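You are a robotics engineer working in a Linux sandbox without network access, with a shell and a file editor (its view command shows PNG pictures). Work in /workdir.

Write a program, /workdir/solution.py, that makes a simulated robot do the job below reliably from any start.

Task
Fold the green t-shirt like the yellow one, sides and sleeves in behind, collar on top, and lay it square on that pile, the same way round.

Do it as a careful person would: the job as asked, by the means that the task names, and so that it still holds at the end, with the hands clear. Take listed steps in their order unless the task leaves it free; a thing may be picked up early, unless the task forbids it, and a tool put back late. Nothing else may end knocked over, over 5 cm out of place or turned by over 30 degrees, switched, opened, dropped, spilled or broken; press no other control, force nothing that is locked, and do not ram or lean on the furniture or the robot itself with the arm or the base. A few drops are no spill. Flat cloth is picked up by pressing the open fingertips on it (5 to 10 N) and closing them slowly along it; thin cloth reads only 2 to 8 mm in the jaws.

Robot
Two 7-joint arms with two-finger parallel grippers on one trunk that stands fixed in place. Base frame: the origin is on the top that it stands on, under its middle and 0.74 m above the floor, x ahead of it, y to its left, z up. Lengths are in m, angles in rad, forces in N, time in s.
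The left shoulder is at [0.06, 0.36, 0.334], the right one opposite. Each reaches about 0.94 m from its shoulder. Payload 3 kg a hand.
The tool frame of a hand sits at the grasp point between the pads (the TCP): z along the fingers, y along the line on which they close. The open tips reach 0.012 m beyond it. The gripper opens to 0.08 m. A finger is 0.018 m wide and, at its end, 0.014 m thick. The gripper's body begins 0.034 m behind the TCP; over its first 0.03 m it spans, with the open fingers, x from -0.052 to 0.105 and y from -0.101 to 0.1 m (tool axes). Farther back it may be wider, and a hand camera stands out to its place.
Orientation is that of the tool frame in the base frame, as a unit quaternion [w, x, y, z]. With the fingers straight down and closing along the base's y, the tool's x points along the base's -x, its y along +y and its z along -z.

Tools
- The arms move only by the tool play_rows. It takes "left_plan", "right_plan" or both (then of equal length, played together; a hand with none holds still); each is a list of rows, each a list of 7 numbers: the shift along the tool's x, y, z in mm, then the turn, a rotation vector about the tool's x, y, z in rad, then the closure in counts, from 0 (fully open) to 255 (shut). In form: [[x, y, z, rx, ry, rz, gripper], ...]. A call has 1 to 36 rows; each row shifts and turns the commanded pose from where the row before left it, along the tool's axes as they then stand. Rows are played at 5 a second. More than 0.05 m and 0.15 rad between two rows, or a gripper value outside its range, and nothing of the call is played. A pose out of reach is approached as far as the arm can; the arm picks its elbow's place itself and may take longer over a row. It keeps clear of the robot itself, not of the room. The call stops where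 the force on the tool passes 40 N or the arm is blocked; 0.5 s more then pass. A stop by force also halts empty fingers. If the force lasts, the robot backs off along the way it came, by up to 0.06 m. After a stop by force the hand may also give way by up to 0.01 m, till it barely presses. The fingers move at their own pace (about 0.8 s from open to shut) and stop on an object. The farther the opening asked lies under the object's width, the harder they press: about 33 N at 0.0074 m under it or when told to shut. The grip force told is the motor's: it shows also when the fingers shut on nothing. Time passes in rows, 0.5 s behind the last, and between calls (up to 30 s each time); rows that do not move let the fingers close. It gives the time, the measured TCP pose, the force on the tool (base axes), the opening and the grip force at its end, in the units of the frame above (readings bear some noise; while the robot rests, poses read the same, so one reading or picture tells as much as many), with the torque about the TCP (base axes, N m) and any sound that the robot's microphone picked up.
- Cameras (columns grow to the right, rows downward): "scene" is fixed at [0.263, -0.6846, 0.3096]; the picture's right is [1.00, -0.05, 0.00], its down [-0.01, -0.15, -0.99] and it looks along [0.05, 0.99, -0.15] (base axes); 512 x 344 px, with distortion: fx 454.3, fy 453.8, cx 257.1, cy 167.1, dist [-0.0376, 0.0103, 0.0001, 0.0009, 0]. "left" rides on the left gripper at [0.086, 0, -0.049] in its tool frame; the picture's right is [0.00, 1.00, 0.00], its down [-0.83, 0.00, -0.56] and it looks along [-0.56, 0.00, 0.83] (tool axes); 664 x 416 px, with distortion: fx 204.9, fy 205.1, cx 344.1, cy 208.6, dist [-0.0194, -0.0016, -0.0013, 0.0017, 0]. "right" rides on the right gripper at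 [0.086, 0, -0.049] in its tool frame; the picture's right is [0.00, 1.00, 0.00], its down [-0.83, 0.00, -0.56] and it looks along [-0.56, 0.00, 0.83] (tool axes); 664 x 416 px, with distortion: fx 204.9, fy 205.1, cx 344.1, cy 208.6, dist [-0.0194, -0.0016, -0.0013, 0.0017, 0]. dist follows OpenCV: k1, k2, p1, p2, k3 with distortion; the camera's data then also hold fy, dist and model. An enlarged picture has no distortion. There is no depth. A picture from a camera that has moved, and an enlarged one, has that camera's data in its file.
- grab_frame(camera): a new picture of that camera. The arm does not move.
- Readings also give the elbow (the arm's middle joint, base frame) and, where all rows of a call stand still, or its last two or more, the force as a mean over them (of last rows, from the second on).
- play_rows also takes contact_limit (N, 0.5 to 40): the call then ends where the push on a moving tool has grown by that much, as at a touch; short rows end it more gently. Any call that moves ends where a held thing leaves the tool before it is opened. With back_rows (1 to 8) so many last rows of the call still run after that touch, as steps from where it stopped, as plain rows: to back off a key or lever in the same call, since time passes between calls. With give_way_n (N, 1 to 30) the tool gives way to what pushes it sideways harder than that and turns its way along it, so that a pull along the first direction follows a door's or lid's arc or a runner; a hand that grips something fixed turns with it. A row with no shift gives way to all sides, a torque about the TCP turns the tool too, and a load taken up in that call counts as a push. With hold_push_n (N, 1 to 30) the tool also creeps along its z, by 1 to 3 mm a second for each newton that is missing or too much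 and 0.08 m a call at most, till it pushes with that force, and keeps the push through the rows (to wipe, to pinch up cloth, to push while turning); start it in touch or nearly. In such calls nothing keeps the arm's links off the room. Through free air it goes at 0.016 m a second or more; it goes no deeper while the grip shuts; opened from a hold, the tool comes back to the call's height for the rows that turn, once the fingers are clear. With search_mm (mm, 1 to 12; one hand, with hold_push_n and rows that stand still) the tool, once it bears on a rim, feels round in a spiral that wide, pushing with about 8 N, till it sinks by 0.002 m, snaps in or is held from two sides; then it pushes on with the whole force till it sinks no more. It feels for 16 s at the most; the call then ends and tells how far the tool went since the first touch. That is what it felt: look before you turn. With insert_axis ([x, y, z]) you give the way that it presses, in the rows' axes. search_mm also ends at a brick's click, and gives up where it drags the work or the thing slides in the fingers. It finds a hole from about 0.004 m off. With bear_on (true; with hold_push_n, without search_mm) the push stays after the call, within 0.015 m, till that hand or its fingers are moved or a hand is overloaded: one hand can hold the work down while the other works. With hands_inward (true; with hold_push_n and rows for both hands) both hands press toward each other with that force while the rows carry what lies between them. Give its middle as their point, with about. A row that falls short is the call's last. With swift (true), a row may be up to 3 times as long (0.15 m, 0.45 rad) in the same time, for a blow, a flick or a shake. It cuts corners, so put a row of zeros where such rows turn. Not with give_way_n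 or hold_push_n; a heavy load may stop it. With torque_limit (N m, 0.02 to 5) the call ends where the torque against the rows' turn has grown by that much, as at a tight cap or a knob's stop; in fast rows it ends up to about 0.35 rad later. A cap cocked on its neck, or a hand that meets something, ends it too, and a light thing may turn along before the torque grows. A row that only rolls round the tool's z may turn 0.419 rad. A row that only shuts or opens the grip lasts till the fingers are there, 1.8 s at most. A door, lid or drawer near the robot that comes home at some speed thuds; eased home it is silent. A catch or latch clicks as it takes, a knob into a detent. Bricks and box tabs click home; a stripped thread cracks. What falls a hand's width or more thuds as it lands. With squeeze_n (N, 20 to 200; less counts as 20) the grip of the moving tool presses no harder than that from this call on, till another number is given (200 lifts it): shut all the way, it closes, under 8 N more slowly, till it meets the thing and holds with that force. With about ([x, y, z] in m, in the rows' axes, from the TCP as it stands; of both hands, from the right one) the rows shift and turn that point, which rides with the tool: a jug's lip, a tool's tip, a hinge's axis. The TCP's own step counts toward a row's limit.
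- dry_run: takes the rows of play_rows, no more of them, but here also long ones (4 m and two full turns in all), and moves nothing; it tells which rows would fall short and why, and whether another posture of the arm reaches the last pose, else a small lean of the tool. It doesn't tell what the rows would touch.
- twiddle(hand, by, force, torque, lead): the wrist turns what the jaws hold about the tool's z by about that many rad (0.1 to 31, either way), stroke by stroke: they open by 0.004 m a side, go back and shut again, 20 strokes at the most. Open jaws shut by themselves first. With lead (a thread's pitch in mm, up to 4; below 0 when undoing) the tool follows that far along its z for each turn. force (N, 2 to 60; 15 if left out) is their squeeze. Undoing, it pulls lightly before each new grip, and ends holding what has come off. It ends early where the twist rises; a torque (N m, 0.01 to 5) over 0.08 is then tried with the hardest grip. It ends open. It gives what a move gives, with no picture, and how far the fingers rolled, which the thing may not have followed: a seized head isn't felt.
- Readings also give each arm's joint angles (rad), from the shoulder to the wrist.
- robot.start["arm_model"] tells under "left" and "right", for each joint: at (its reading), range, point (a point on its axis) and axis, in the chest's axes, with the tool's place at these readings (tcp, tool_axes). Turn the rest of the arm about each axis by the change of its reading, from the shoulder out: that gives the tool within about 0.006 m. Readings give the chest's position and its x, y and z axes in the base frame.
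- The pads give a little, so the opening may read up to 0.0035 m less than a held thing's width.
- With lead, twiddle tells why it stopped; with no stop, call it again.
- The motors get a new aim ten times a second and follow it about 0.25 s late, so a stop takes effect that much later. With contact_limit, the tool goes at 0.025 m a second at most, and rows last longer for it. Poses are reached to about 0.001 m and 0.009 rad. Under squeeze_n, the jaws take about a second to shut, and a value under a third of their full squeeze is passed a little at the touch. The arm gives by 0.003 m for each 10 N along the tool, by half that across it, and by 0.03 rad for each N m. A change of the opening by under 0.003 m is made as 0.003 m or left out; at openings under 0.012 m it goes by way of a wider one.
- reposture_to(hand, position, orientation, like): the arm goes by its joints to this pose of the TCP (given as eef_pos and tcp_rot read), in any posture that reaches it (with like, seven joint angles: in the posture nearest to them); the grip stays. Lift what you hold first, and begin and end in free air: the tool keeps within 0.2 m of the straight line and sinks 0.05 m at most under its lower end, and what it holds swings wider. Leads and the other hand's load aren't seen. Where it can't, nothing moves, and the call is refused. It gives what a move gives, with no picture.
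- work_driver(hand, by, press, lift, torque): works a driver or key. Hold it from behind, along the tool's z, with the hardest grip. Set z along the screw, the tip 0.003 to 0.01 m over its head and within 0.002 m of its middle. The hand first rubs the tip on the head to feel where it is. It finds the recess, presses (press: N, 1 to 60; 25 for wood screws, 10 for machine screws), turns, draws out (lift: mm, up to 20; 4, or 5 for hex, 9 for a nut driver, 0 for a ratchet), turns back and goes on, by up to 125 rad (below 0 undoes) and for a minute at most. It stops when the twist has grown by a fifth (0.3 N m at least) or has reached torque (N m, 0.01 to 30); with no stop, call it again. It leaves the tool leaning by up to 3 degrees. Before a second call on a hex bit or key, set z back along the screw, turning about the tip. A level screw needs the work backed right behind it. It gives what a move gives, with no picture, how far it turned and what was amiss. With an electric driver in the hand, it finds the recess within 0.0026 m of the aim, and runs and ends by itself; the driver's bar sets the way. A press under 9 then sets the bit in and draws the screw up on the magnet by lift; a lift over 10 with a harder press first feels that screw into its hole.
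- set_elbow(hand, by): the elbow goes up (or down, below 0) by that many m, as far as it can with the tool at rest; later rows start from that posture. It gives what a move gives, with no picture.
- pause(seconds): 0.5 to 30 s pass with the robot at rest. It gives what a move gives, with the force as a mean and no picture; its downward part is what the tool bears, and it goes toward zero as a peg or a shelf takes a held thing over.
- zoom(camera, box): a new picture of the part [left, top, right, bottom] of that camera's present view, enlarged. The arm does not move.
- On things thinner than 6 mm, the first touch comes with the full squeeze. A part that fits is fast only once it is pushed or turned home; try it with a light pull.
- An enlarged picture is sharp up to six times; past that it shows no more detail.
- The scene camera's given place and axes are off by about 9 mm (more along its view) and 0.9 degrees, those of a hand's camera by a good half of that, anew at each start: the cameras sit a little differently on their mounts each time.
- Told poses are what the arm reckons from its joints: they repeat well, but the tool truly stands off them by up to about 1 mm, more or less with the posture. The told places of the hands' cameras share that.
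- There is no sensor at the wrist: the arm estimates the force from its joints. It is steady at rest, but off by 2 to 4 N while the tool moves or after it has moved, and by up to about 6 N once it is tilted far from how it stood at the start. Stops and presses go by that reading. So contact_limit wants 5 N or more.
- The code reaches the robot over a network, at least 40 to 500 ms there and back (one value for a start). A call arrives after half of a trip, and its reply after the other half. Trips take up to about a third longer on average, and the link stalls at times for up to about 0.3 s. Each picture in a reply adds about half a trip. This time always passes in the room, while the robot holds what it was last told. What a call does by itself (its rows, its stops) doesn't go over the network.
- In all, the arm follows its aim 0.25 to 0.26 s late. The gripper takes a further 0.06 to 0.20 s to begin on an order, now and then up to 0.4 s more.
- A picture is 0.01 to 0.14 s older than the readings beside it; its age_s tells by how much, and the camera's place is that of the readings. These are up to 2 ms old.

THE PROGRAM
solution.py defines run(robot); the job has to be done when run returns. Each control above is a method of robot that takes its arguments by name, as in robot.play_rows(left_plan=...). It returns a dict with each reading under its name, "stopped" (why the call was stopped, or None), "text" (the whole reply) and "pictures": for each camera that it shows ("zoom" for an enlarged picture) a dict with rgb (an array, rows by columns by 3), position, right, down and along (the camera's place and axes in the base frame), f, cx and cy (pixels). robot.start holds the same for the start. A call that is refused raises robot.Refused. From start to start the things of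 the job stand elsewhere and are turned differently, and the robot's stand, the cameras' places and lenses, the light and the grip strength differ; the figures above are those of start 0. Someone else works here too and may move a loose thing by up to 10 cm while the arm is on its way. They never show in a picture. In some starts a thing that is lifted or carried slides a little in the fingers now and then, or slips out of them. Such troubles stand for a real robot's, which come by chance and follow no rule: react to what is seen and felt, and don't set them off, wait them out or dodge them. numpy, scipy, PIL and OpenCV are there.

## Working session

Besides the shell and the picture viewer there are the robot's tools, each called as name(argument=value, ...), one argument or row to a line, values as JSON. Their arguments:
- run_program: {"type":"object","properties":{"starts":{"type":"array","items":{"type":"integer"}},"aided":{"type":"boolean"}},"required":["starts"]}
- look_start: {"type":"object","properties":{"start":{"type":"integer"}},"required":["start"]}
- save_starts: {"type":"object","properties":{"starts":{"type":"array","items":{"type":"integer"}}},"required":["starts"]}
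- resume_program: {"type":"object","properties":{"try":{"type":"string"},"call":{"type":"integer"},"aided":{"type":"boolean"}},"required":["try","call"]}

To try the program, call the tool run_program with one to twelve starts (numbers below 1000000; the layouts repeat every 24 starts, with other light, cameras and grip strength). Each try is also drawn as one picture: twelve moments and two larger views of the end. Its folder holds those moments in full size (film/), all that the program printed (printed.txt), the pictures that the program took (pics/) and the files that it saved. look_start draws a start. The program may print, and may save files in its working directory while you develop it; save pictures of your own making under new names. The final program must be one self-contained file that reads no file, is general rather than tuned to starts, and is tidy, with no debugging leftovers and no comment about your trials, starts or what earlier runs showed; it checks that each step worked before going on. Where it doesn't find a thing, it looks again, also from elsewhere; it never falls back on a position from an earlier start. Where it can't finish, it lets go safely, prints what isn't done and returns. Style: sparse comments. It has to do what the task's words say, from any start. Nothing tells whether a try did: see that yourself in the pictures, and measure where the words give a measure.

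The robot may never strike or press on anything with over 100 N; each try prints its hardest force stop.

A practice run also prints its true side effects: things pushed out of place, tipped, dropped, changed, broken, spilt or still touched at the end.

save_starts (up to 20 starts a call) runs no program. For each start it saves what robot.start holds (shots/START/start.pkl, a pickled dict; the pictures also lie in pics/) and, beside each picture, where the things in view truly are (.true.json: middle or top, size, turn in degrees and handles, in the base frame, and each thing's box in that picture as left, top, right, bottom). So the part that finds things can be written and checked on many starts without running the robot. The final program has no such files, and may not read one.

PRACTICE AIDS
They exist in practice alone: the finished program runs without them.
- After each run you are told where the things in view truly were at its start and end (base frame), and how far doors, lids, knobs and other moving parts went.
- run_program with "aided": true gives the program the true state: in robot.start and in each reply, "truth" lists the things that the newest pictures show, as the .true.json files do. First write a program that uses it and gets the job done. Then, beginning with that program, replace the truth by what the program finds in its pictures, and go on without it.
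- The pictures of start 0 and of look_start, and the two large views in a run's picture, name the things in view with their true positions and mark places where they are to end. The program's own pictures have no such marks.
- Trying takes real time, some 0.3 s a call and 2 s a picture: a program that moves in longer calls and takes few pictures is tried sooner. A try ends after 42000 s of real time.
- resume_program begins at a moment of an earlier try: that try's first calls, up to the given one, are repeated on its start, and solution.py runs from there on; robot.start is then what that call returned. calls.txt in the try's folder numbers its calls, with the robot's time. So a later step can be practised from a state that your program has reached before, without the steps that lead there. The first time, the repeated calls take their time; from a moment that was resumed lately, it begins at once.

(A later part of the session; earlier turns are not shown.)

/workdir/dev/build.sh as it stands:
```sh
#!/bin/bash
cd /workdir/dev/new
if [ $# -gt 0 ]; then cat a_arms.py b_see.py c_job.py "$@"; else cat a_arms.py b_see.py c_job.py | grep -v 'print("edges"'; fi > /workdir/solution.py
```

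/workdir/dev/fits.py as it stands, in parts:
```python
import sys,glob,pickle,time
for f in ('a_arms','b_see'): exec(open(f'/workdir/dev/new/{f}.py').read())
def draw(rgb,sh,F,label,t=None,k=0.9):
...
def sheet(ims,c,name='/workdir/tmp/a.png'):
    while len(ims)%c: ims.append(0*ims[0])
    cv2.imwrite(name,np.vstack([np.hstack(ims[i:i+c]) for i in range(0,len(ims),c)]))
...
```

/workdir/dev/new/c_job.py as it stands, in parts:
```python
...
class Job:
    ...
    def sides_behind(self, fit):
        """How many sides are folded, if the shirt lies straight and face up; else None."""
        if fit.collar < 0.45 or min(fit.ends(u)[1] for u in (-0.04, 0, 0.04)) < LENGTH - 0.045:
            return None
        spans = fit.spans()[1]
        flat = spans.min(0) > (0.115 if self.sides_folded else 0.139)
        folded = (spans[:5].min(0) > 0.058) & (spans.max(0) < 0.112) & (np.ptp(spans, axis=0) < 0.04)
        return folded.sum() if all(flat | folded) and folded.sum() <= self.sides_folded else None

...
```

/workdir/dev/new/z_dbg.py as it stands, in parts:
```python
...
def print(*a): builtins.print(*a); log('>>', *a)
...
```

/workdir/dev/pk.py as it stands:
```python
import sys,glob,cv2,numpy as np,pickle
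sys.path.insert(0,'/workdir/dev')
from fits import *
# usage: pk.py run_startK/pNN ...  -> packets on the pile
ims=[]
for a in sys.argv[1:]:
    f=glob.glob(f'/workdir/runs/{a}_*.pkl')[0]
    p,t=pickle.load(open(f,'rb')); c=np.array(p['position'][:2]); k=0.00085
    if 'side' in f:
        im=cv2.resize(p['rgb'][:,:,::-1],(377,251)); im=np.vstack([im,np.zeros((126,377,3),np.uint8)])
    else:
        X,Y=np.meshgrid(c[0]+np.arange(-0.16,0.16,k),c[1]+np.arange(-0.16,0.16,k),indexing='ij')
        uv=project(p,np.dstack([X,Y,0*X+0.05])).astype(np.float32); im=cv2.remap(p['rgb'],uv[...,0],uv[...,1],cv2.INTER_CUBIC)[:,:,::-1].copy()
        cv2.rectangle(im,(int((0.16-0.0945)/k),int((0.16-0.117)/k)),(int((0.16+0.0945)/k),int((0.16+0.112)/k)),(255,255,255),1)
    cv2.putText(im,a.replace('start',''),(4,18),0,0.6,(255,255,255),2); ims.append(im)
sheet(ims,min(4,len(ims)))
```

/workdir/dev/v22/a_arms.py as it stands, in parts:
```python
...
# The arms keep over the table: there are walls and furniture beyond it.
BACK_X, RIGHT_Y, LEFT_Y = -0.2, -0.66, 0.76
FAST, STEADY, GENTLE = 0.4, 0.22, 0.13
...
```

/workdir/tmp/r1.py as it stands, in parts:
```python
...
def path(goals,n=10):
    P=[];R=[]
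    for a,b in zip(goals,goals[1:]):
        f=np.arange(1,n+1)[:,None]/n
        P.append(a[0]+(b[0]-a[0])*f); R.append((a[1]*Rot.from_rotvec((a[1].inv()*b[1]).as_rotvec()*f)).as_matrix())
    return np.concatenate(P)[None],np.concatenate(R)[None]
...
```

View /workdir/tmp/a.png

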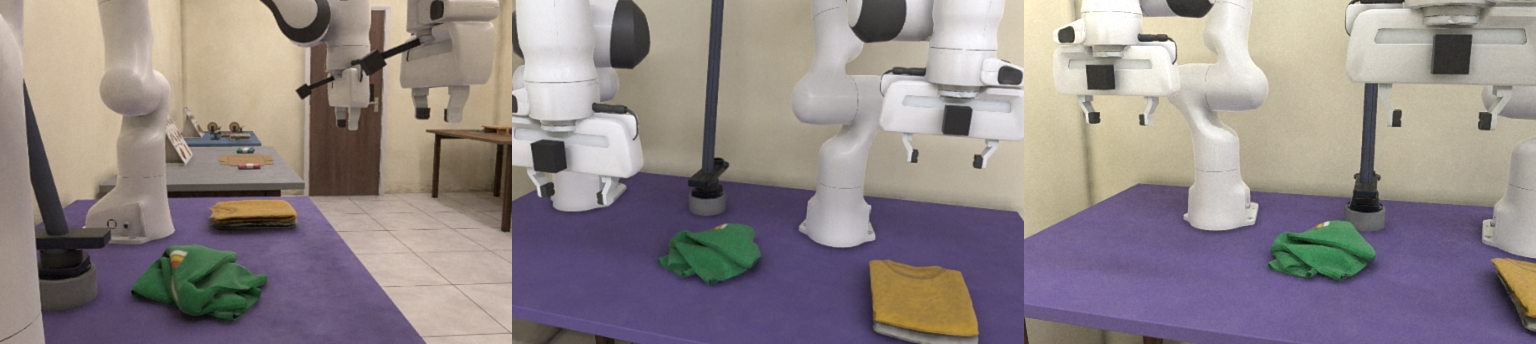

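```bash
cd /workdir; sed -i 's/BACK_X, RIGHT_Y, LEFT_Y = -0.2, -0.66, 0.76/BACK_X, RIGHT_Y, LEFT_Y = -0.2, -0.66, 0.86/' dev/new/a_arms.py; sed -i 's/spans\[:5\].min(0) > 0.058) & (spans.max(0) < 0.112)/spans[:5].min(0) > 0.055) \& (spans.max(0) < 0.11)/' dev/new/c_job.py; dev/build.sh z_dbg.py; dev/mocks.sh far:1 far:7 far:17 near:9; for s in 1 7 17; do sed -n '/>> squares/,$p' runs/m_start$s/log.txt | cut -c1-330 | head -4; done; python3 dev/decide.py 022 hem,tips
```

```text
== far:1: first;second;pile;2 edges [ 0.018 -0.021  0.014  0.002] flares [0.022 0.014] size [ 0.025 -0.026] collar -0.001 0.00 5 bulges [0.008 0.006 0.006] angle -0.104;not done: it is not the size of the others; something sticks out; its collar is not in the middle on top;start 1 sim 122 real 16 ;
== far:7: first;second;pile;2 edges [-0.004 -0.017  0.006  0.006] flares [0.014 0.007] size [-0.005 -0.018] collar -0.003 0.73 28 bulges [0.007 0.005 0.008] angle 0.047;done: the shirt lies folded on the pile;start 7 sim 116 real 16 ;
  find_pile [0.321 0.435] a 0.000 h 0.046 size 0.232 0.196 err [-0.004 -0.001  0.008] front 0.518
  find_pile [0.322 0.535] a -0.000 h 0.046 size 0.228 0.194 err [-0.001 -0.001  0.003] front 0.520
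   infeasible:  repos 3
   infeasible:  repos 0
== near:9: first;second;pile;2 edges [-0.01  -0.019  0.01  -0.002] flares [0.009 0.011] size [-0.007 -0.028] collar 0.004 0.74 24 bulges [0.01  0.004 0.008] angle 0.025;not done: it is not the size of the others;start 9 sim 117 real 14 ;
  find_pile [0.321 0.334] a 0.000 h 0.046 size 0.224 0.188 err [-0.001  0.004 -0.006] front 0.516
   infeasible:  repos 3
== far:17: first;second;3 tips;not done: the shirt is not folded and not on the pile;start 17 sim 334 real 32 ;
  find_pile [0.322 0.335] a 0.000 h 0.046 size 0.229 0.194 err [-0.001 -0.006  0.001] front 0.518
   infeasible:  repos 4
>> squares
  plan 3 options cpu 0.3 best ['6.2']
    chose 0 base 6.0 leans l0.4,0.2 r0.0,-0.2 | l0.3,0.3 r0.0,-0.3 | l0.4,0.3 r-0.0,-0.3 |  | l0.3,0.3 r0.0,-0.3 | l0.3,0.3 r0.0,-0.3 | l0.4,0.3 r-0.0,-0.3 |  | l0.3,0.3 r0.0,-0.3 | l0.3,0.3 r0.0,-0.3 | l0.4,0.3 r0.1,-0.3 |  | l0.3,0.3 r0.0,-0.3 | l0.3,0.3 r0.0,-0.3 |
  t=114.7 real=16 play n=35 l:[0.272 0.542 0.058] w=0.0000 F=[0. 0. 0.] q=[-0.28  0.17 -0.39  2.74  0.05  0.76 -0.73] r:[0.268 0.326 0.058] w=0.0000 F=[0. 0. 0.] q=[ 0.9   0.86  0.39  1.69 -0.12  0.41  1.24]
>> squares
  plan 3 options cpu 0.3 best ['6.6']
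    chose 0 base 6.0 leans l0.3,0.2 r0.0,-0.2 | l0.2,0.3 r-0.1,-0.3 | l0.2,0.3 r-0.1,-0.3 |  | l0.2,0.3 r-0.1,-0.3 | l0.2,0.3 r-0.1,-0.3 | l0.2,0.3 r-0.1,-0.4 |  | l0.2,0.3 r-0.1,-0.4 | l0.2,0.3 r0.2,-0.4 | l0.2,0.3 r0.2,-0.6 |  | l0.2,0.3 r0.2,-0.4 | l0.2,0.3 r0.0,-0.3 |
  t=108.4 real=15 play n=36 l:[0.27  0.644 0.058] w=0.0000 F=[0. 0. 0.] q=[-0.43  0.26 -0.46  2.59  0.18  0.71 -1.06] r:[0.267 0.428 0.058] w=0.0000 F=[0. 0. 0.] q=[ 0.94  1.13  0.47  1.31 -0.09  0.32  1.15]
022_26 7 tips->out r:s3(3) | 10 tips->out r:s2(3) | 13 tips->out r:s3(3)
022_28 7 tips->out r:s2(7) | 13 tips->top l:s2(3) r:s3(10)
022_35 8 tips->hem l:h0(5) r:h1(4) | 12 tips->out l:s2(3) | 15 tips->top l:s2(6) r:s3(4)
022_42 7 tips->top l:s2(2) r:s3(4) | 9 hem->first_side l:h0(8) r:nk(9)
022_43 7 tips->top l:s2(3) r:s3(3) | 9 hem->top l:s2(6) r:s3(3) | 13 tips->out r:s2(3)
022_45 7 tips->top l:s2(5) r:s3(4) | 9 hem->first_side l:nk(8) r:h1(9)
022_47 7 tips->top l:s2(3) r:s3(3) | 9 hem->first_side l:h0(8) r:nk(8)
022_48 7 tips->top l:s2(2) r:s3(3) | 9 hem->first_side l:h0(9) r:nk(8)
022_55 7 tips->top l:s2(2) r:s3(4) | 9 hem->out r:h0(2) | 12 tips->top l:s2(4) r:s3(3)
022_57 7 tips->top l:s2(3) r:s3(4) | 9 hem->first_side l:nk(8) r:h1(8)
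022_62 7 tips->top l:s2(2) r:s3(4) | 9 hem->first_side l:h0(9) r:nk(8)
022_64 7 tips->top l:s2(5) r:s3(4) | 9 hem->first_side l:nk(8) r:h1(9)
```

```bash
cd /workdir; rm -rf dev/v23; cp -r dev/new dev/v23; dev/build.sh z_dbg.py; python3 -m py_compile solution.py
```

```text
(no output)
```

run_program(
  starts=[25,27,30,32,34,36,37,39,41,44,46,79],
  aided=true,
)

```text
start 25: the program ran to its end; ended at 273 s after 94 calls; force stops 2, the hardest at 56 N; side effects: none; picture: runs/023_start25/film.png
truly, at the start (base frame, m): green t-shirt middle [0.287, 0.081, 0.022], its own corners (two of the hem, then the upper outer ends) [[0.34, 0.098, 0.003], [0.282, 0.076, 0.002], [0.262, 0.147, 0.001], [0.315, -0.038, 0.002]], the middle of its top edge [0.236, 0.053, 0.002], 22% lying open; folded yellow t-shirt middle [0.319, 0.435, 0.031], turned 91.0 degrees; folded cream t-shirt middle [0.32, 0.443, 0.01], turned 89.0 degrees
truly, at the end (base frame, m): green t-shirt middle [0.328, 0.433, 0.056], its own corners (two of the hem, then the upper outer ends) [[0.256, 0.41, 0.049], [0.242, 0.501, 0.046], [0.269, 0.386, 0.065], [0.284, 0.456, 0.046]], the middle of its top edge [0.211, 0.434, 0.043], 28% lying open; folded yellow t-shirt middle [0.318, 0.435, 0.031], turned 91.0 degrees; folded cream t-shirt middle [0.319, 0.443, 0.01], turned 89.0 degrees
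drawing the shirt out by its tips
hanging the shirt by its top
hanging the shirt by its hem
folding the first side behind
folding the second side behind
folding the shirt across and onto the pile
edges [0.008 0.01  0.006 0.003] flares [0.009 0.012] size [0.007 0.005] collar 0.003 0.95 0 bulges [0.007 0.002 0.005] angle 0.032
edges [0.003 0.009 0.004 0.003] flares [0.007 0.01 ] size [0.001 0.005] collar -0.001 0.94 0 bulges [0.004 0.003 0.005] angle 0.028
done: the shirt lies folded on the pile

start 27: the program ran to its end; ended at 307 s after 102 calls; force stops 3, the hardest at 60 N; side effects: none; picture: runs/023_start27/film.png
truly, at the start (base frame, m): green t-shirt middle [0.267, -0.006, 0.022], its own corners (two of the hem, then the upper outer ends) [[0.321, 0.008, 0.003], [0.262, -0.01, 0.002], [0.247, 0.061, 0.001], [0.289, -0.127, 0.001]], the middle of its top edge [0.216, -0.031, 0.002], 22% lying open; folded yellow t-shirt middle [0.319, 0.435, 0.031], turned 91.0 degrees; folded cream t-shirt middle [0.32, 0.443, 0.01], turned 89.0 degrees
truly, at the end (base frame, m): green t-shirt middle [0.332, 0.429, 0.06], its own corners (two of the hem, then the upper outer ends) [[0.26, 0.427, 0.048], [0.258, 0.456, 0.045], [0.288, 0.403, 0.069], [0.291, 0.37, 0.069]], the middle of its top edge [0.214, 0.43, 0.043], 26% lying open; folded yellow t-shirt middle [0.318, 0.435, 0.031], turned 91.0 degrees; folded cream t-shirt middle [0.319, 0.443, 0.01], turned 89.0 degrees
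drawing the shirt out by its tips
hanging the shirt by its top
hanging the shirt by its hem
folding the first side behind
folding the second side behind
folding the shirt across and onto the pile
edges [ 0.001  0.01  -0.005  0.003] flares [0.006 0.001] size [-0.011  0.006] collar 0.000 0.84 0 bulges [0.006 0.003 0.008] angle 0.025
edges [ 0.     0.01  -0.005  0.003] flares [0.005 0.001] size [-0.011  0.006] collar -0.002 0.85 0 bulges [0.006 0.003 0.009] angle 0.033
done: the shirt lies folded on the pile

start 30: the program ran to its end; ended at 254 s after 93 calls; force stops 4, the hardest at 70 N; side effects: none; picture: runs/023_start30/film.png
truly, at the start (base frame, m): green t-shirt middle [0.277, 0.017, 0.022], its own corners (two of the hem, then the upper outer ends) [[0.32, 0.053, 0.003], [0.274, 0.011, 0.002], [0.23, 0.069, 0.001], [0.348, -0.083, 0.002]], the middle of its top edge [0.241, -0.028, 0.002], 22% lying open; folded yellow t-shirt middle [0.319, 0.435, 0.031], turned 91.0 degrees; folded cream t-shirt middle [0.32, 0.443, 0.01], turned 89.0 degrees
truly, at the end (base frame, m): green t-shirt middle [0.332, 0.435, 0.057], its own corners (two of the hem, then the upper outer ends) [[0.277, 0.396, 0.046], [0.259, 0.452, 0.047], [0.279, 0.426, 0.061], [0.3, 0.416, 0.06]], the middle of its top edge [0.214, 0.445, 0.043], 27% lying open; folded yellow t-shirt middle [0.319, 0.435, 0.031], turned 91.0 degrees; folded cream t-shirt middle [0.32, 0.443, 0.01], turned 89.0 degrees
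drawing the shirt out by its tips
hanging the shirt by its top
hanging the shirt by its hem
folding the first side behind
folding the second side behind
folding the shirt across and onto the pile
edges [-0.001  0.01   0.     0.006] flares [0.005 0.005] size [-0.008  0.01 ] collar 0.006 0.80 0 bulges [0.007 0.002 0.005] angle 0.022
edges [-0.002  0.012 -0.001  0.006] flares [0.005 0.003] size [-0.01   0.011] collar 0.009 0.78 0 bulges [0.005 0.003 0.005] angle 0.019
done: the shirt lies folded on the pile

start 32: the program ran to its end; ended at 361 s after 126 calls; force stops 0; side effects: none; picture: runs/023_start32/film.png
truly, at the start (base frame, m): green t-shirt middle [0.313, 0.056, 0.022], its own corners (two of the hem, then the upper outer ends) [[0.368, 0.061, 0.003], [0.307, 0.052, 0.002], [0.303, 0.126, 0.001], [0.315, -0.067, 0.002]], the middle of its top edge [0.258, 0.039, 0.002], 22% lying open; folded yellow t-shirt middle [0.319, 0.435, 0.031], turned 91.0 degrees; folded cream t-shirt middle [0.32, 0.444, 0.01], turned 89.0 degrees
truly, at the end (base frame, m): green t-shirt middle [0.337, 0.436, 0.059], its own corners (two of the hem, then the upper outer ends) [[0.295, 0.413, 0.043], [0.305, 0.46, 0.043], [0.267, 0.396, 0.043], [0.282, 0.446, 0.043]], the middle of its top edge [0.207, 0.431, 0.043], 28% lying open; folded yellow t-shirt middle [0.318, 0.435, 0.031], turned 91.0 degrees; folded cream t-shirt middle [0.319, 0.444, 0.01], turned 89.0 degrees
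drawing the shirt out by its tips
setback: a pinch caught no cloth
drawing the shirt out by its tips
hanging the shirt by its hem
setback: a pinch caught no cloth
hanging the shirt by its top
hanging the shirt by its hem
folding the first side behind
folding the second side behind
folding the shirt across and onto the pile
edges [0.011 0.009 0.009 0.017] flares [0.009 0.008] size [0.013 0.019] collar -0.004 0.72 0 bulges [0.008 0.006 0.016] angle 0.108
edges [0.005 0.01  0.007 0.017] flares [0.009 0.005] size [0.006 0.02 ] collar -0.006 0.70 0 bulges [0.006 0.008 0.011] angle 0.056
done: the shirt lies folded on the pile

start 34: the program ran to its end; ended at 281 s after 96 calls; force stops 0; side effects: none; picture: runs/023_start34/film.png
truly, at the start (base frame, m): green t-shirt middle [0.273, 0.108, 0.022], its own corners (two of the hem, then the upper outer ends) [[0.319, 0.139, 0.003], [0.269, 0.102, 0.002], [0.23, 0.164, 0.001], [0.335, 0.002, 0.002]], the middle of its top edge [0.233, 0.066, 0.002], 22% lying open; folded yellow t-shirt middle [0.319, 0.435, 0.031], turned 91.0 degrees; folded cream t-shirt middle [0.32, 0.444, 0.01], turned 89.0 degrees
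truly, at the end (base frame, m): green t-shirt middle [0.33, 0.432, 0.057], its own corners (two of the hem, then the upper outer ends) [[0.239, 0.37, 0.045], [0.27, 0.439, 0.044], [0.266, 0.382, 0.073], [0.281, 0.43, 0.047]], the middle of its top edge [0.221, 0.431, 0.043], 27% lying open; folded yellow t-shirt middle [0.319, 0.435, 0.031], turned 91.0 degrees; folded cream t-shirt middle [0.319, 0.443, 0.01], turned 89.0 degrees
drawing the shirt out by its tips
hanging the shirt by its top
hanging the shirt by its hem
folding the first side behind
folding the second side behind
folding the shirt across and onto the pile
edges [0.007 0.005 0.002 0.006] flares [0.005 0.005] size [0.002 0.003] collar -0.001 0.89 0 bulges [0.011 0.003 0.005] angle 0.018
edges [0.006 0.005 0.001 0.006] flares [0.004 0.004] size [-0.     0.003] collar -0.001 0.91 0 bulges [0.01  0.003 0.005] angle 0.019
done: the shirt lies folded on the pile

start 36: the program ran to its end; ended at 291 s after 95 calls; force stops 1, the hardest at 52 N; side effects: none; picture: runs/023_start36/film.png
truly, at the start (base frame, m): green t-shirt middle [0.288, 0.069, 0.022], its own corners (two of the hem, then the upper outer ends) [[0.337, 0.095, 0.003], [0.284, 0.063, 0.002], [0.252, 0.13, 0.001], [0.337, -0.044, 0.002]], the middle of its top edge [0.244, 0.032, 0.002], 22% lying open; folded yellow t-shirt middle [0.319, 0.435, 0.031], turned 91.0 degrees; folded cream t-shirt middle [0.32, 0.443, 0.01], turned 89.0 degrees
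truly, at the end (base frame, m): green t-shirt middle [0.338, 0.438, 0.055], its own corners (two of the hem, then the upper outer ends) [[0.27, 0.409, 0.043], [0.253, 0.479, 0.046], [0.282, 0.379, 0.063], [0.283, 0.444, 0.065]], the middle of its top edge [0.217, 0.445, 0.044], 27% lying open; folded yellow t-shirt middle [0.319, 0.435, 0.031], turned 91.0 degrees; folded cream t-shirt middle [0.319, 0.443, 0.01], turned 89.0 degrees
drawing the shirt out by its tips
hanging the shirt by its top
hanging the shirt by its hem
folding the first side behind
folding the second side behind
folding the shirt across and onto the pile
edges [-0.002  0.007  0.002  0.012] flares [0.003 0.009] size [-0.007  0.011] collar 0.008 0.83 0 bulges [0.005 0.002 0.007] angle 0.032
edges [-0.002  0.007  0.002  0.012] flares [0.002 0.008] size [-0.007  0.012] collar 0.008 0.83 0 bulges [0.005 0.002 0.007] angle 0.034
done: the shirt lies folded on the pile

start 37: the program ran to its end; ended at 287 s after 96 calls; force stops 2, the hardest at 49 N; side effects: none; picture: runs/023_start37/film.png
truly, at the start (base frame, m): green t-shirt middle [0.276, -0.068, 0.022], its own corners (two of the hem, then the upper outer ends) [[0.316, -0.029, 0.003], [0.274, -0.075, 0.002], [0.225, -0.02, 0.001], [0.355, -0.162, 0.002]], the middle of its top edge [0.244, -0.116, 0.002], 22% lying open
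truly, at the end (base frame, m): green t-shirt middle [0.33, 0.335, 0.057], its own corners (two of the hem, then the upper outer ends) [[0.277, 0.308, 0.043], [0.243, 0.364, 0.043], [0.277, 0.307, 0.068], [0.273, 0.388, 0.067]], the middle of its top edge [0.219, 0.345, 0.046], 25% lying open; folded yellow t-shirt middle [0.319, 0.335, 0.031], turned 91.0 degrees; folded cream t-shirt middle [0.319, 0.344, 0.01], turned 89.0 degrees
drawing the shirt out by its tips
hanging the shirt by its top
hanging the shirt by its hem
folding the first side behind
folding the second side behind
folding the shirt across and onto the pile
edges [-0.003  0.006 -0.002  0.001] flares [0.003 0.005] size [-0.012  0.   ] collar 0.008 0.90 0 bulges [0.006 0.003 0.004] angle 0.000
edges [-0.003  0.004 -0.002  0.003] flares [0.003 0.005] size [-0.012  0.   ] collar 0.012 0.88 0 bulges [0.006 0.003 0.004] angle 0.007
done: the shirt lies folded on the pile

start 39: the program ran to its end; ended at 310 s after 98 calls; force stops 1, the hardest at 47 N; side effects: none; picture: runs/023_start39/film.png
truly, at the start (base frame, m): green t-shirt middle [0.253, 0.066, 0.022], its own corners (two of the hem, then the upper outer ends) [[0.306, 0.082, 0.003], [0.248, 0.061, 0.002], [0.229, 0.132, 0.001], [0.28, -0.054, 0.002]], the middle of its top edge [0.202, 0.038, 0.002], 22% lying open; folded yellow t-shirt middle [0.319, 0.435, 0.031], turned 91.0 degrees; folded cream t-shirt middle [0.32, 0.443, 0.01], turned 89.0 degrees
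truly, at the end (base frame, m): green t-shirt middle [0.331, 0.441, 0.055], its own corners (two of the hem, then the upper outer ends) [[0.27, 0.394, 0.057], [0.258, 0.452, 0.045], [0.278, 0.416, 0.046], [0.269, 0.475, 0.066]], the middle of its top edge [0.212, 0.464, 0.043], 27% lying open; folded yellow t-shirt middle [0.319, 0.435, 0.031], turned 91.0 degrees; folded cream t-shirt middle [0.319, 0.443, 0.01], turned 89.0 degrees
drawing the shirt out by its tips
hanging the shirt by its top
hanging the shirt by its hem
folding the first side behind
folding the second side behind
folding the shirt across and onto the pile
edges [-0.008  0.009  0.015  0.007] flares [0.005 0.009] size [0.001 0.01 ] collar 0.018 0.96 0 bulges [0.002 0.002 0.009] angle -0.019
edges [-0.008  0.01   0.012  0.007] flares [0.005 0.008] size [-0.003  0.01 ] collar 0.023 0.92 0 bulges [0.002 0.002 0.006] angle -0.027
not done: its collar is not in the middle on top

start 41: the program ran to its end; ended at 277 s after 93 calls; force stops 2, the hardest at 58 N; side effects: none; picture: runs/023_start41/film.png
truly, at the start (base frame, m): green t-shirt middle [0.254, -0.037, 0.022], its own corners (two of the hem, then the upper outer ends) [[0.31, -0.034, 0.003], [0.248, -0.041, 0.002], [0.247, 0.033, 0.001], [0.253, -0.16, 0.002]], the middle of its top edge [0.199, -0.052, 0.002], 22% lying open; folded yellow t-shirt middle [0.319, 0.335, 0.031], turned 91.0 degrees; folded cream t-shirt middle [0.32, 0.344, 0.01], turned 89.0 degrees
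truly, at the end (base frame, m): green t-shirt middle [0.328, 0.34, 0.055], its own corners (two of the hem, then the upper outer ends) [[0.265, 0.303, 0.046], [0.235, 0.374, 0.048], [0.272, 0.36, 0.061], [0.262, 0.358, 0.061]], the middle of its top edge [0.21, 0.338, 0.046], 28% lying open; folded yellow t-shirt middle [0.318, 0.335, 0.031], turned 91.0 degrees; folded cream t-shirt middle [0.319, 0.344, 0.01], turned 89.0 degrees
drawing the shirt out by its tips
hanging the shirt by its top
hanging the shirt by its hem
folding the first side behind
folding the second side behind
folding the shirt across and onto the pile
edges [-0.002  0.01   0.012  0.009] flares [0.003 0.008] size [0.004 0.012] collar -0.002 0.91 0 bulges [0.006 0.003 0.01 ] angle 0.047
edges [-0.001  0.012  0.01   0.009] flares [0.004 0.007] size [0.001 0.013] collar -0.002 0.92 0 bulges [0.006 0.003 0.008] angle 0.040
done: the shirt lies folded on the pile

start 44: the program ran to its end; ended at 297 s after 99 calls; force stops 1, the hardest at 46 N; side effects: none; picture: runs/023_start44/film.png
truly, at the start (base frame, m): green t-shirt middle [0.28, 0.074, 0.022], its own corners (two of the hem, then the upper outer ends) [[0.317, 0.116, 0.003], [0.279, 0.067, 0.002], [0.225, 0.117, 0.001], [0.367, -0.013, 0.002]], the middle of its top edge [0.253, 0.023, 0.002], 22% lying open; folded yellow t-shirt middle [0.319, 0.435, 0.031], turned 91.0 degrees; folded cream t-shirt middle [0.32, 0.443, 0.01], turned 89.0 degrees
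truly, at the end (base frame, m): green t-shirt middle [0.33, 0.439, 0.056], its own corners (two of the hem, then the upper outer ends) [[0.275, 0.397, 0.048], [0.253, 0.47, 0.043], [0.288, 0.438, 0.043], [0.262, 0.475, 0.063]], the middle of its top edge [0.21, 0.44, 0.044], 27% lying open; folded yellow t-shirt middle [0.319, 0.435, 0.031], turned 91.0 degrees; folded cream t-shirt middle [0.319, 0.443, 0.01], turned 89.0 degrees
drawing the shirt out by its tips
hanging the shirt by its top
hanging the shirt by its hem
folding the first side behind
folding the second side behind
folding the shirt across and onto the pile
edges [-0.001  0.01   0.008  0.007] flares [0.002 0.007] size [-0.001  0.01 ] collar 0.004 0.83 0 bulges [0.005 0.003 0.009] angle 0.051
edges [-0.001  0.01   0.006  0.007] flares [0.003 0.005] size [-0.002  0.011] collar 0.004 0.83 0 bulges [0.005 0.003 0.008] angle 0.052
done: the shirt lies folded on the pile

start 46: the program ran to its end; ended at 296 s after 93 calls; force stops 0; side effects: none; picture: runs/023_start46/film.png
truly, at the start (base frame, m): green t-shirt middle [0.281, 0.091, 0.022], its own corners (two of the hem, then the upper outer ends) [[0.335, 0.105, 0.003], [0.276, 0.086, 0.002], [0.26, 0.158, 0.001], [0.303, -0.03, 0.002]], the middle of its top edge [0.23, 0.065, 0.002], 22% lying open; folded yellow t-shirt middle [0.319, 0.435, 0.031], turned 91.0 degrees; folded cream t-shirt middle [0.32, 0.443, 0.01], turned 89.0 degrees
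truly, at the end (base frame, m): green t-shirt middle [0.331, 0.434, 0.056], its own corners (two of the hem, then the upper outer ends) [[0.266, 0.398, 0.043], [0.252, 0.466, 0.045], [0.261, 0.387, 0.055], [0.277, 0.476, 0.06]], the middle of its top edge [0.213, 0.437, 0.045], 28% lying open; folded yellow t-shirt middle [0.318, 0.435, 0.031], turned 91.0 degrees; folded cream t-shirt middle [0.319, 0.443, 0.01], turned 89.0 degrees
drawing the shirt out by its tips
hanging the shirt by its top
hanging the shirt by its hem
folding the first side behind
folding the second side behind
folding the shirt across and onto the pile
edges [0.001 0.01  0.007 0.009] flares [0.009 0.004] size [0.001 0.011] collar -0.001 0.85 0 bulges [0.003 0.003 0.006] angle -0.004
edges [0.001 0.01  0.007 0.009] flares [0.008 0.003] size [0.001 0.012] collar -0.000 0.85 0 bulges [0.004 0.003 0.007] angle 0.001
done: the shirt lies folded on the pile

start 79: the program ran to its end; ended at 276 s after 88 calls; force stops 1, the hardest at 49 N; side effects: none; picture: runs/023_start79/film.png
truly, at the start (base frame, m): green t-shirt middle [0.251, 0.119, 0.022], its own corners (two of the hem, then the upper outer ends) [[0.301, 0.144, 0.003], [0.247, 0.113, 0.002], [0.216, 0.18, 0.001], [0.299, 0.006, 0.002]], the middle of its top edge [0.206, 0.083, 0.002], 22% lying open; folded yellow t-shirt middle [0.319, 0.535, 0.031], turned 91.0 degrees; folded cream t-shirt middle [0.319, 0.544, 0.01], turned 89.0 degrees
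truly, at the end (base frame, m): green t-shirt middle [0.334, 0.536, 0.058], its own corners (two of the hem, then the upper outer ends) [[0.254, 0.487, 0.046], [0.267, 0.585, 0.047], [0.257, 0.493, 0.059], [0.301, 0.526, 0.055]], the middle of its top edge [0.215, 0.524, 0.043], 27% lying open; folded yellow t-shirt middle [0.319, 0.535, 0.031], turned 91.0 degrees; folded cream t-shirt middle [0.319, 0.543, 0.01], turned 89.0 degrees
drawing the shirt out by its tips
hanging the shirt by its top
hanging the shirt by its hem
folding the first side behind
folding the second side behind
folding the shirt across and onto the pile
setback: it found no way there; nothing moved
edges [0.    0.01  0.004 0.006] flares [0.006 0.01 ] size [-0.002  0.009] collar -0.011 0.75 0 bulges [0.007 0.004 0.007] angle -0.011
done: the shirt lies folded on the pile
```

```bash
cd /workdir; a=""; for s in 25 27 30 32 34 36 37 39 41 44 46 79; do f=$(ls runs/023_start$s/p*_top.pkl | tail -1); f=${f#runs/}; a="$a ${f%_top.pkl}"; done; python3 dev/pk.py $a; tail -22 runs/023_start79/log.txt | cut -c1-250
```

```text
  t=252.2 real=7659 play n=36 l:[0.228 0.588 0.292] w=0.0069 F=[ 1.2 -0.1 -1.3] q=[-0.05 -0.61 -0.7   2.59 -0.44  1.6  -1.99] r:[0.225 0.474 0.29 ] w=0.0066 F=[ 0.4  2.5 -1.6] q=[ 1.11  0.98  0.39  0.86  0.17  1.   -0.4 ]
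  t=256.8 real=8005 play n=15 l:[0.403 0.594 0.08 ] w=0.0069 F=[-0.5 -1.3  0. ] q=[ 0.16  0.43 -0.77  2.36  0.51  0.97 -2.56] r:[0.399 0.478 0.079] w=0.0063 F=[-1.2  1.7 -0.7] q=[ 1.23  1.47 -0.11  0.6  -0.18  0.34 -0.19]
  t=263.6 real=8544 play n=6 l:[0.418 0.594 0.081] w=0.0297 F=[-2.4 -0.5  1.1] q=[ 0.16  0.44 -0.75  2.32  0.52  0.98 -2.55] r:[0.405 0.478 0.081] w=0.0303 F=[-0.4  1.  -1. ] q=[ 1.22  1.55 -0.13  0.44 -0.11  0.41 -0.24]
    !! ['right hand out of reach, approached as far as the arm can: row 2 (row 2: the arm is stretched; short by 0.008 m and 0.0 rad)']
>> pats
    failed at 1.0 {1: 'm0=0.050 q=[ 0.2  0.3 -1.   2.2  0.4  1.4 -1.9]', -1: 'm0=-0.099 q=[ 1.2  1.4 -0.1  0.3 -0.1  1.2 -0.4]'}
    failed at 1.0 {1: 'm0=0.050 q=[ 0.2  0.3 -1.   2.2  0.4  1.4 -1.9]', -1: 'm0=-0.099 q=[ 1.2  1.4 -0.1  0.3 -0.1  1.2 -0.4]'}
  plan 5 options cpu 0.1 best ['1001.0', '1001.0']
>> setback: it found no way there; nothing moved
  t=266.3 real=8643 play n=4 l:[0.434 0.594 0.131] w=0.0297 F=[ 0.2 -0.7 -0.2] q=[ 0.2   0.34 -0.81  2.29  0.41  1.07 -2.45] r:[0.42  0.477 0.131] w=0.0303 F=[-0.7 -0.4 -0.4] q=[ 1.24  1.36 -0.18  0.68  0.    0.37 -0.32]
  plan 5 options cpu 0.1 best ['0.5']
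    chose 0 base 0.0 leans l0.6,0.0 r0.2,0.0 |  |
  t=271.1 real=8664 play n=13 l:[0.365 0.537 0.507] w=0.0798 F=[ 0.6 -1.6 -1.2] q=[ 0.25 -0.32 -0.52  1.88 -0.31  2.12 -0.29] r:[ 0.458 -0.49   0.331] w=0.0303 F=[-0.7  2.1  1.1] q=[ 0.04 -0.25 -0.3   2.3  -0.14  1.33 -0.6 ]
  t=273.2 real=8671 repo n=0 l:[0.365 0.535 0.507] w=0.0798 F=[ 0.3 -1.9  0. ] q=[-0.42 -0.28  0.04  1.9  -0.22  2.07 -0.44]
pic 13 top {'own_corners': [[0.254, 0.487, 0.046], [0.267, 0.585, 0.047], [0.257, 0.493, 0.059], [0.301, 0.526, 0.055]], 'neck': [0.215, 0.524, 0.043], 'lies_open': 0.27, 'corners': [[0.203, 0.618, 0.05], [0.224, 0.448, 0.056], [0.428, 0.465, 0.05], 
  fit A0.037 p0.90 q0.00 t0.48 s0.00 h0.00 c0.75 [0.204 0.523] 0.10 len 0.231 spans [84 85 83 83 82 80 80 85] [94 96 95 92 88 84 77 74]
>> edges [0.    0.01  0.004 0.006] flares [0.006 0.01 ] size [-0.002  0.009] collar -0.011 0.75 0 bulges [0.007 0.004 0.007] angle -0.011
pic 14 side {'own_corners': [[0.254, 0.487, 0.046], [0.267, 0.585, 0.047], [0.257, 0.493, 0.059], [0.301, 0.526, 0.055]], 'neck': [0.215, 0.524, 0.043], 'lies_open': 0.27, 'corners': [[0.203, 0.618, 0.05], [0.224, 0.448, 0.056], [0.428, 0.465, 0.05],
  plan 5 options cpu 0.0 best ['0.1']
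    chose 0 base 0.0 leans l0.2,0.0 |  |
  t=275.6 real=8681 play n=3 l:[0.46 0.49 0.33] w=0.0798 F=[-0.3 -0.9 -0.8] q=[-0.3  -0.23  0.02  2.29 -0.07  1.33 -0.66]
>> done: the shirt lies folded on the pile
```

View /workdir/tmp/a.png

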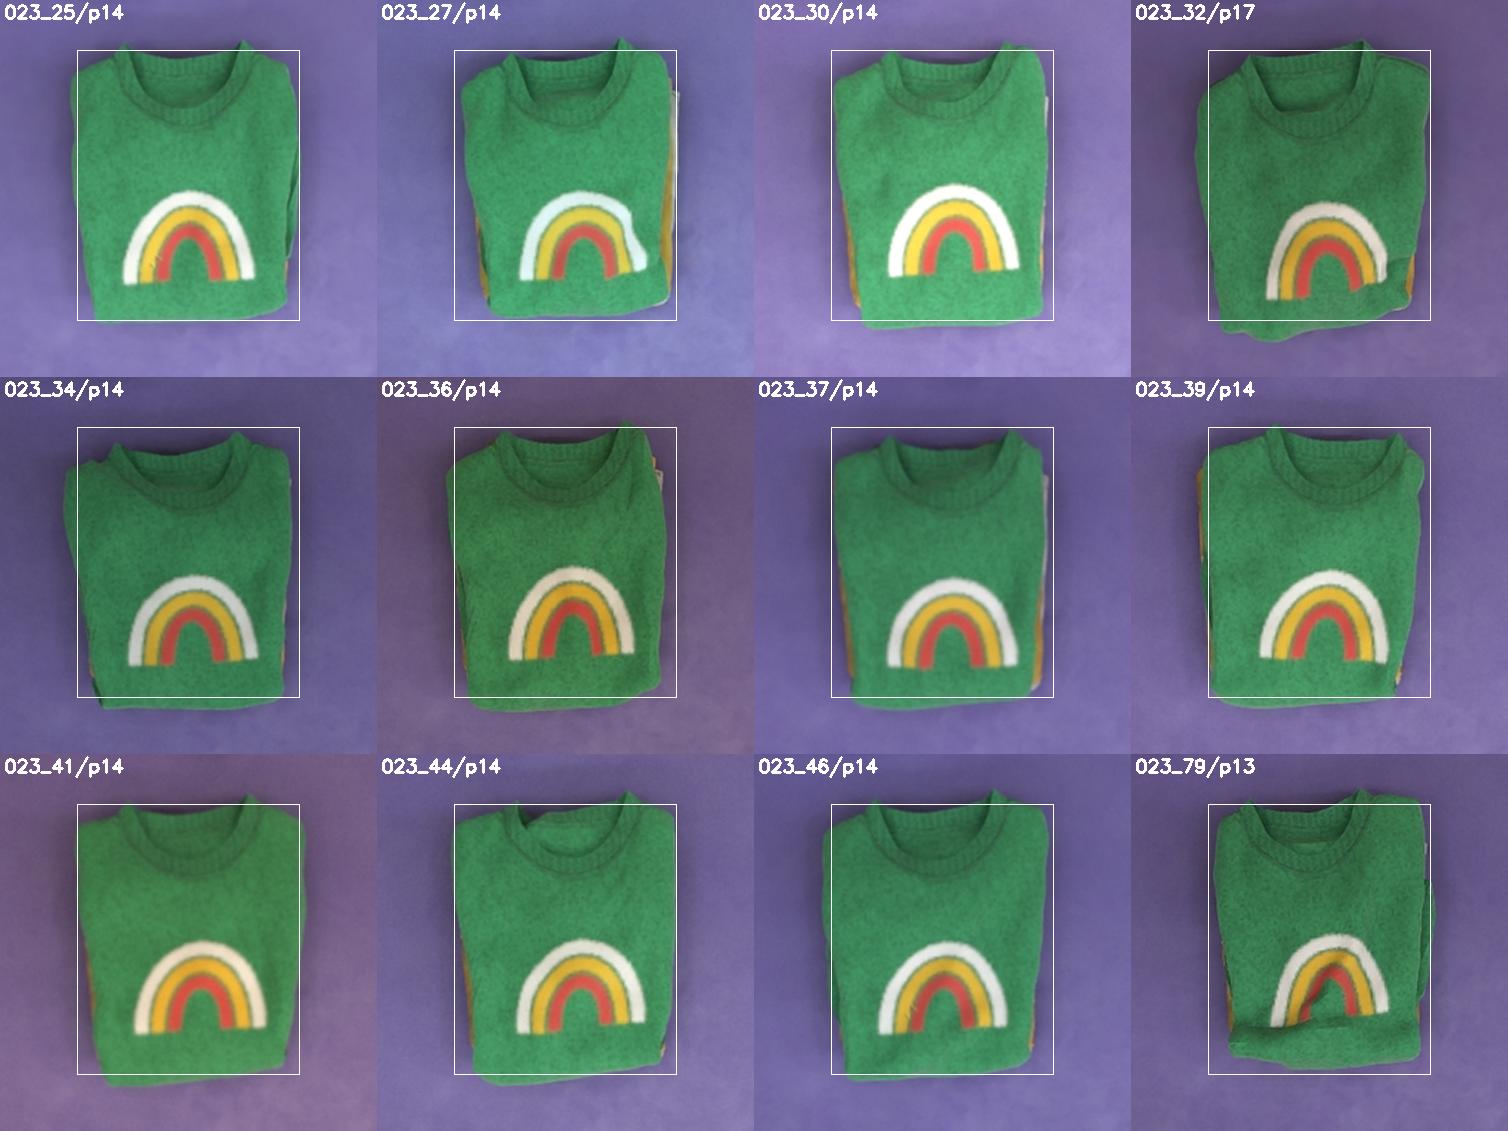

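```bash
cd /workdir; python3 tmp/widen.py 023; for s in 39 32; do echo "== $s"; grep -E "^  fit|^>> " runs/023_start$s/log.txt | sed 's/^  fit A[^ ]* //' | cut -c1-170; done; python3 dev/tops2.py 023 32,39 4: 0.7 7
```

```text
023_25 nk-1 1stR [81 81 79 79] [97 99 93 85] | 2nd [77 81 83 85] [91 95 97 86] a0.00 wL/R 76/76 69/71
023_27 nk-1 1stR [72 74 71 73] [90 91 86 82] | 2nd [78 78 79 79] [87 83 74 69] a0.07 wL/R 51/65 48/61
023_30 nk-1 1stR [74 77 73 76] [95 95 88 81] | 2nd [74 75 77 78] [84 85 82 77] a0.02 wL/R 74/71 67/69
023_32 nk-1 1stR [67 71 74 74] [ 95 105  96  90] | 2nd [81 83 80 76] [100  96  90  78] a0.07 wL/R 51/67 51/49
023_34 nk-1 1stR [71 72 74 79] [99 95 89 84] | 2nd [82 84 81 80] [93 93 84 78] a0.07 wL/R 79/70 70/65
023_36 nk-1 1stR [87 87 84 82] [99 98 93 88] | 2nd [73 77 82 82] [79 84 81 78] a0.02 wL/R 78/62 70/59
023_37 nk+1 1stL [68 67 69 68] [77 80 75 72] | 2nd [78 81 83 86] [97 96 87 80] a-0.02 wL/R 76/72 68/68
023_39 nk+1 1stL [64 64 64 63] [78 82 77 71] | 2nd [92 96 94 93] [108 106 105  94] a-0.06 wL/R 76/65 68/61
023_41 nk+1 1stL [74 76 77 77] [95 96 88 81] | 2nd [82 84 85 85] [97 97 89 87] a0.03 wL/R 75/68 71/65
023_44 nk+1 1stL [72 71 72 69] [89 89 84 79] | 2nd [84 87 90 89] [99 97 90 87] a0.04 wL/R 68/65 67/61
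023_46 nk-1 1stR [74 76 74 74] [93 94 94 88] | 2nd [76 76 80 82] [97 94 86 78] a0.04 wL/R 70/73 65/65
023_79 nk-1 1stR [76 80 83 84] [84 86 85 82] | 2nd [80 80 81 81] [95 95 94 82] a0.10 wL/R 72/75 69/63
== 39
p0.15 q0.14 t0.00 s0.17 h0.38 c0.00 [ 0.518 -0.109] 2.72 len 0.415 spans [  0   0   0  33 122 158 153 134] [  0   0   0 -31  47  57  44  12]
>> drawing the shirt out by its tips
p1.13 q0.81 t0.98 s0.46 h0.09 c0.89 [0.235 0.146] -0.76 len 0.298 spans [189 217 236 225 213 196 154 152] [212 219 216 214 192 110  82  57]
>> hanging the shirt by its top
p0.00 q0.60 t0.00 s0.96 h0.95 c0.00 [0.068 0.015] -0.05 len 0.415 spans [180 175 147 151 155 158 160 158] [156 166 159 158 157 158 159 157]
>> hanging the shirt by its hem
p1.12 q0.96 t0.91 s0.94 h0.71 c0.85 [0.107 0.003] -0.03 len 0.403 spans [183 184 178 155 157 157 158 156] [211 210 213 162 161 160 159 158]
>> folding the first side behind
p1.10 q0.00 t0.00 s0.02 h0.00 c0.78 [0.435 0.205] -1.59 len 0.435 spans [224 231 207 162 163 165 164 161] [65 66 66 65 64 64 65 72]
>> folding the second side behind
p1.13 q0.00 t0.00 s0.00 h0.00 c0.82 [0.441 0.207] -1.62 len 0.437 spans [96 94 94 94 95 94 94 94] [66 64 64 63 63 63 65 75]
>> folding the shirt across and onto the pile
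>> pats
p1.08 q0.00 t0.46 s0.00 h0.00 c0.96 [0.205 0.461] -0.06 len 0.230 spans [105 102 102 102  99  96  91  90] [81 79 77 75 74 71 69 65]
>> edges [-0.008  0.009  0.015  0.007] flares [0.005 0.009] size [0.001 0.01 ] collar 0.018 0.96 0 bulges [0.002 0.002 0.009] angle -0.019
>> squares
p1.09 q0.00 t0.46 s0.00 h0.00 c0.92 [0.205 0.464] -0.08 len 0.230 spans [106 104 102 102  99  95  91  89] [75 74 74 74 74 72 69 66]
>> edges [-0.008  0.01   0.012  0.007] flares [0.005 0.008] size [-0.003  0.01 ] collar 0.023 0.92 0 bulges [0.002 0.002 0.006] angle -0.027
>> not done: its collar is not in the middle on top
== 32
p0.16 q0.14 t0.00 s0.28 h0.22 c0.00 [ 0.171 -0.227] 0.92 len 0.385 spans [ 0  0  0  0 33 41 47 36] [  0   0   0   0  71 156 153 151]
>> drawing the shirt out by its tips
>> setback: a pinch caught no cloth
p0.54 q0.28 t0.08 s0.26 h0.00 c0.00 [ 0.394 -0.315] 2.08 len 0.278 spans [118 134 128 113 108 105 117 123] [42 38 30 35 34 34 33 25]
>> drawing the shirt out by its tips
p0.00 q0.30 t0.13 s0.62 h0.57 c0.00 [ 0.442 -0.239] 1.91 len 0.381 spans [ 41  53  68  78  93 105 120 133] [ 74 105 123 156 155 157 157 156]
>> hanging the shirt by its hem
p1.12 q0.73 t0.94 s0.35 h0.00 c0.87 [ 0.271 -0.155] 1.16 len 0.334 spans [210 211 196 177 155 152 147 136] [211 219 227 212 157 154 149 135]
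>> setback: a pinch caught no cloth
p1.13 q0.72 t0.94 s0.36 h0.00 c0.86 [ 0.27  -0.155] 1.16 len 0.335 spans [201 210 199 177 155 151 146 136] [210 219 227 212 158 155 149 134]
>> hanging the shirt by its top
p0.67 q0.85 t0.00 s0.98 h0.96 c0.00 [ 0.082 -0.008] 0.07 len 0.415 spans [187 183 155 157 156 156 157 158] [199 205 162 154 155 155 154 155]
>> hanging the shirt by its hem
p1.18 q1.02 t0.93 s0.87 h0.81 c0.87 [0.104 0.   ] -0.02 len 0.404 spans [193 189 186 157 156 155 153 152] [208 208 213 164 165 166 164 165]
>> folding the first side behind
p1.13 q0.00 t0.00 s0.00 h0.00 c0.78 [ 0.424 -0.21 ] 1.59 len 0.423 spans [72 77 77 78 78 75 74 68] [221 243 214 157 165 170 167 154]
>> folding the second side behind
p1.03 q0.00 t0.00 s0.00 h0.00 c0.62 [ 0.432 -0.207] 1.59 len 0.421 spans [70 72 75 76 76 71 66 56] [85 83 78 72 79 86 93 97]
>> folding the shirt across and onto the pile
>> pats
p1.07 q0.00 t0.56 s0.00 h0.00 c0.72 [0.203 0.426] 0.08 len 0.233 spans [101  99  96  93  90  89  88  87] [96 93 90 90 84 80 74 67]
>> edges [0.011 0.009 0.009 0.017] flares [0.009 0.008] size [0.013 0.019] collar -0.004 0.72 0 bulges [0.008 0.006 0.016] angle 0.108
>> squares
p1.07 q0.00 t0.53 s0.00 h0.00 c0.70 [0.203 0.425] 0.08 len 0.233 spans [95 94 94 91 89 88 88 87] [93 91 90 88 84 80 75 67]
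>> edges [0.005 0.01  0.007 0.017] flares [0.009 0.005] size [0.006 0.02 ] collar -0.006 0.70 0 bulges [0.006 0.008 0.011] angle 0.056
>> done: the shirt lies folded on the pile
```

View /workdir/tmp/a.png

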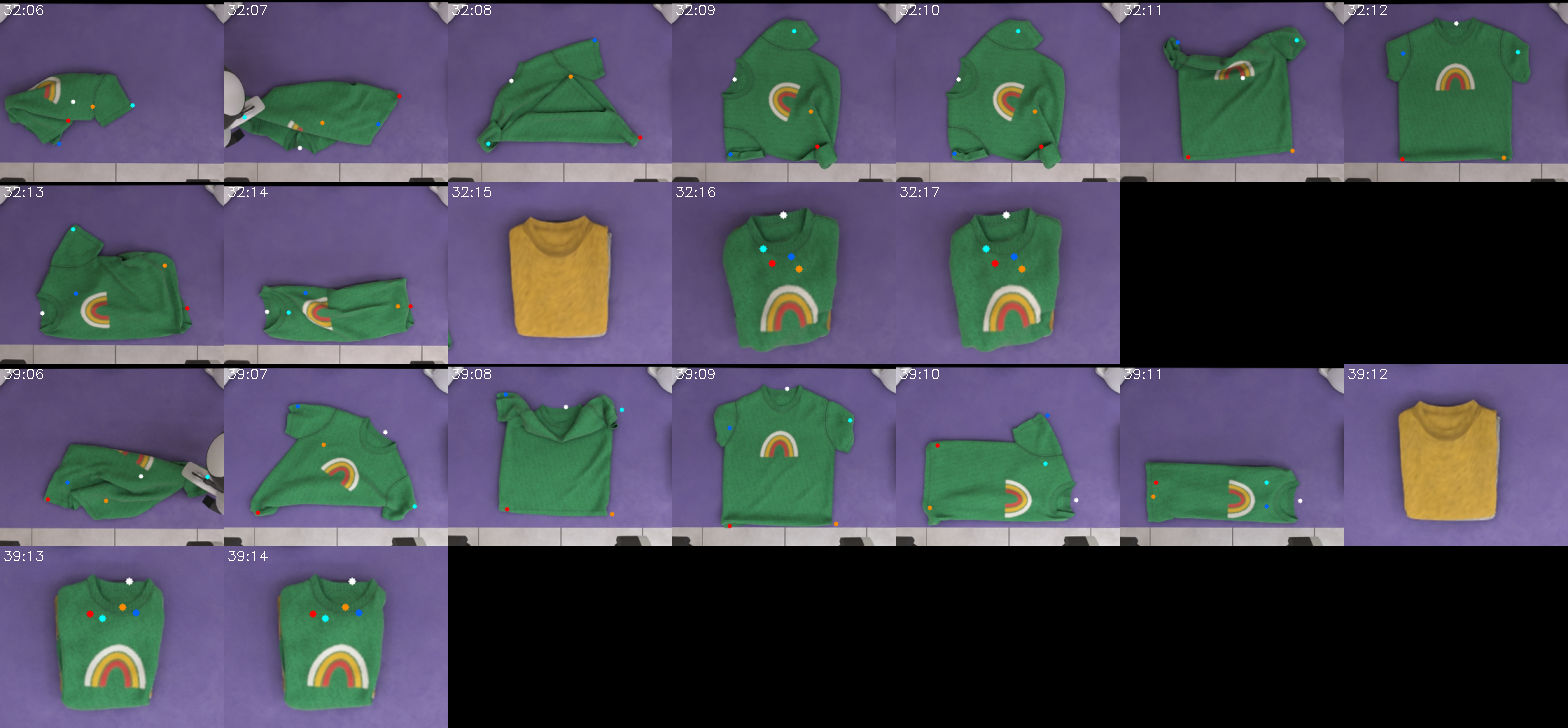

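```bash
cd /workdir; python3 - <<'E'
import sys,glob,cv2,numpy as np,pickle
sys.path.insert(0,'/workdir/dev')
from fits import *
ims=[]
for s in (25,27,30,32,34,36,37,39,41,44,46,79):
    f=sorted(glob.glob(f'runs/023_start{s}/p*_side.pkl'))[-1]; p,t=pickle.load(open(f,'rb'))
    t=pickle.load(open(sorted(glob.glob(f'runs/023_start{s}/p*_top.pkl'))[-1],'rb'))[1]
    im=cv2.resize(p['rgb'][:,:,::-1],(377,251)); cv2.putText(im,f"{s} top {t['top_z']}",(4,18),0,0.6,(255,255,255),2); ims.append(im)
    print(s,np.round(np.array(t['corners'])[:,:2],3).tolist())
sheet(ims,4)
E
```

```text
25 [[0.217, 0.519], [0.228, 0.337], [0.432, 0.359], [0.415, 0.518]]
27 [[0.213, 0.512], [0.237, 0.34], [0.43, 0.364], [0.413, 0.517]]
30 [[0.205, 0.516], [0.226, 0.346], [0.439, 0.374], [0.423, 0.519]]
32 [[0.218, 0.531], [0.244, 0.342], [0.439, 0.359], [0.418, 0.516]]
34 [[0.217, 0.52], [0.233, 0.34], [0.432, 0.365], [0.425, 0.52]]
36 [[0.209, 0.511], [0.236, 0.348], [0.441, 0.368], [0.419, 0.521]]
37 [[0.22, 0.42], [0.229, 0.247], [0.433, 0.267], [0.427, 0.409]]
39 [[0.228, 0.35], [0.432, 0.365], [0.428, 0.514], [0.202, 0.518]]
41 [[0.215, 0.433], [0.224, 0.243], [0.438, 0.268], [0.424, 0.414]]
44 [[0.214, 0.529], [0.22, 0.348], [0.433, 0.366], [0.422, 0.512]]
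46 [[0.211, 0.525], [0.233, 0.341], [0.439, 0.363], [0.42, 0.517]]
79 [[0.203, 0.618], [0.224, 0.448], [0.428, 0.465], [0.427, 0.616]]
```

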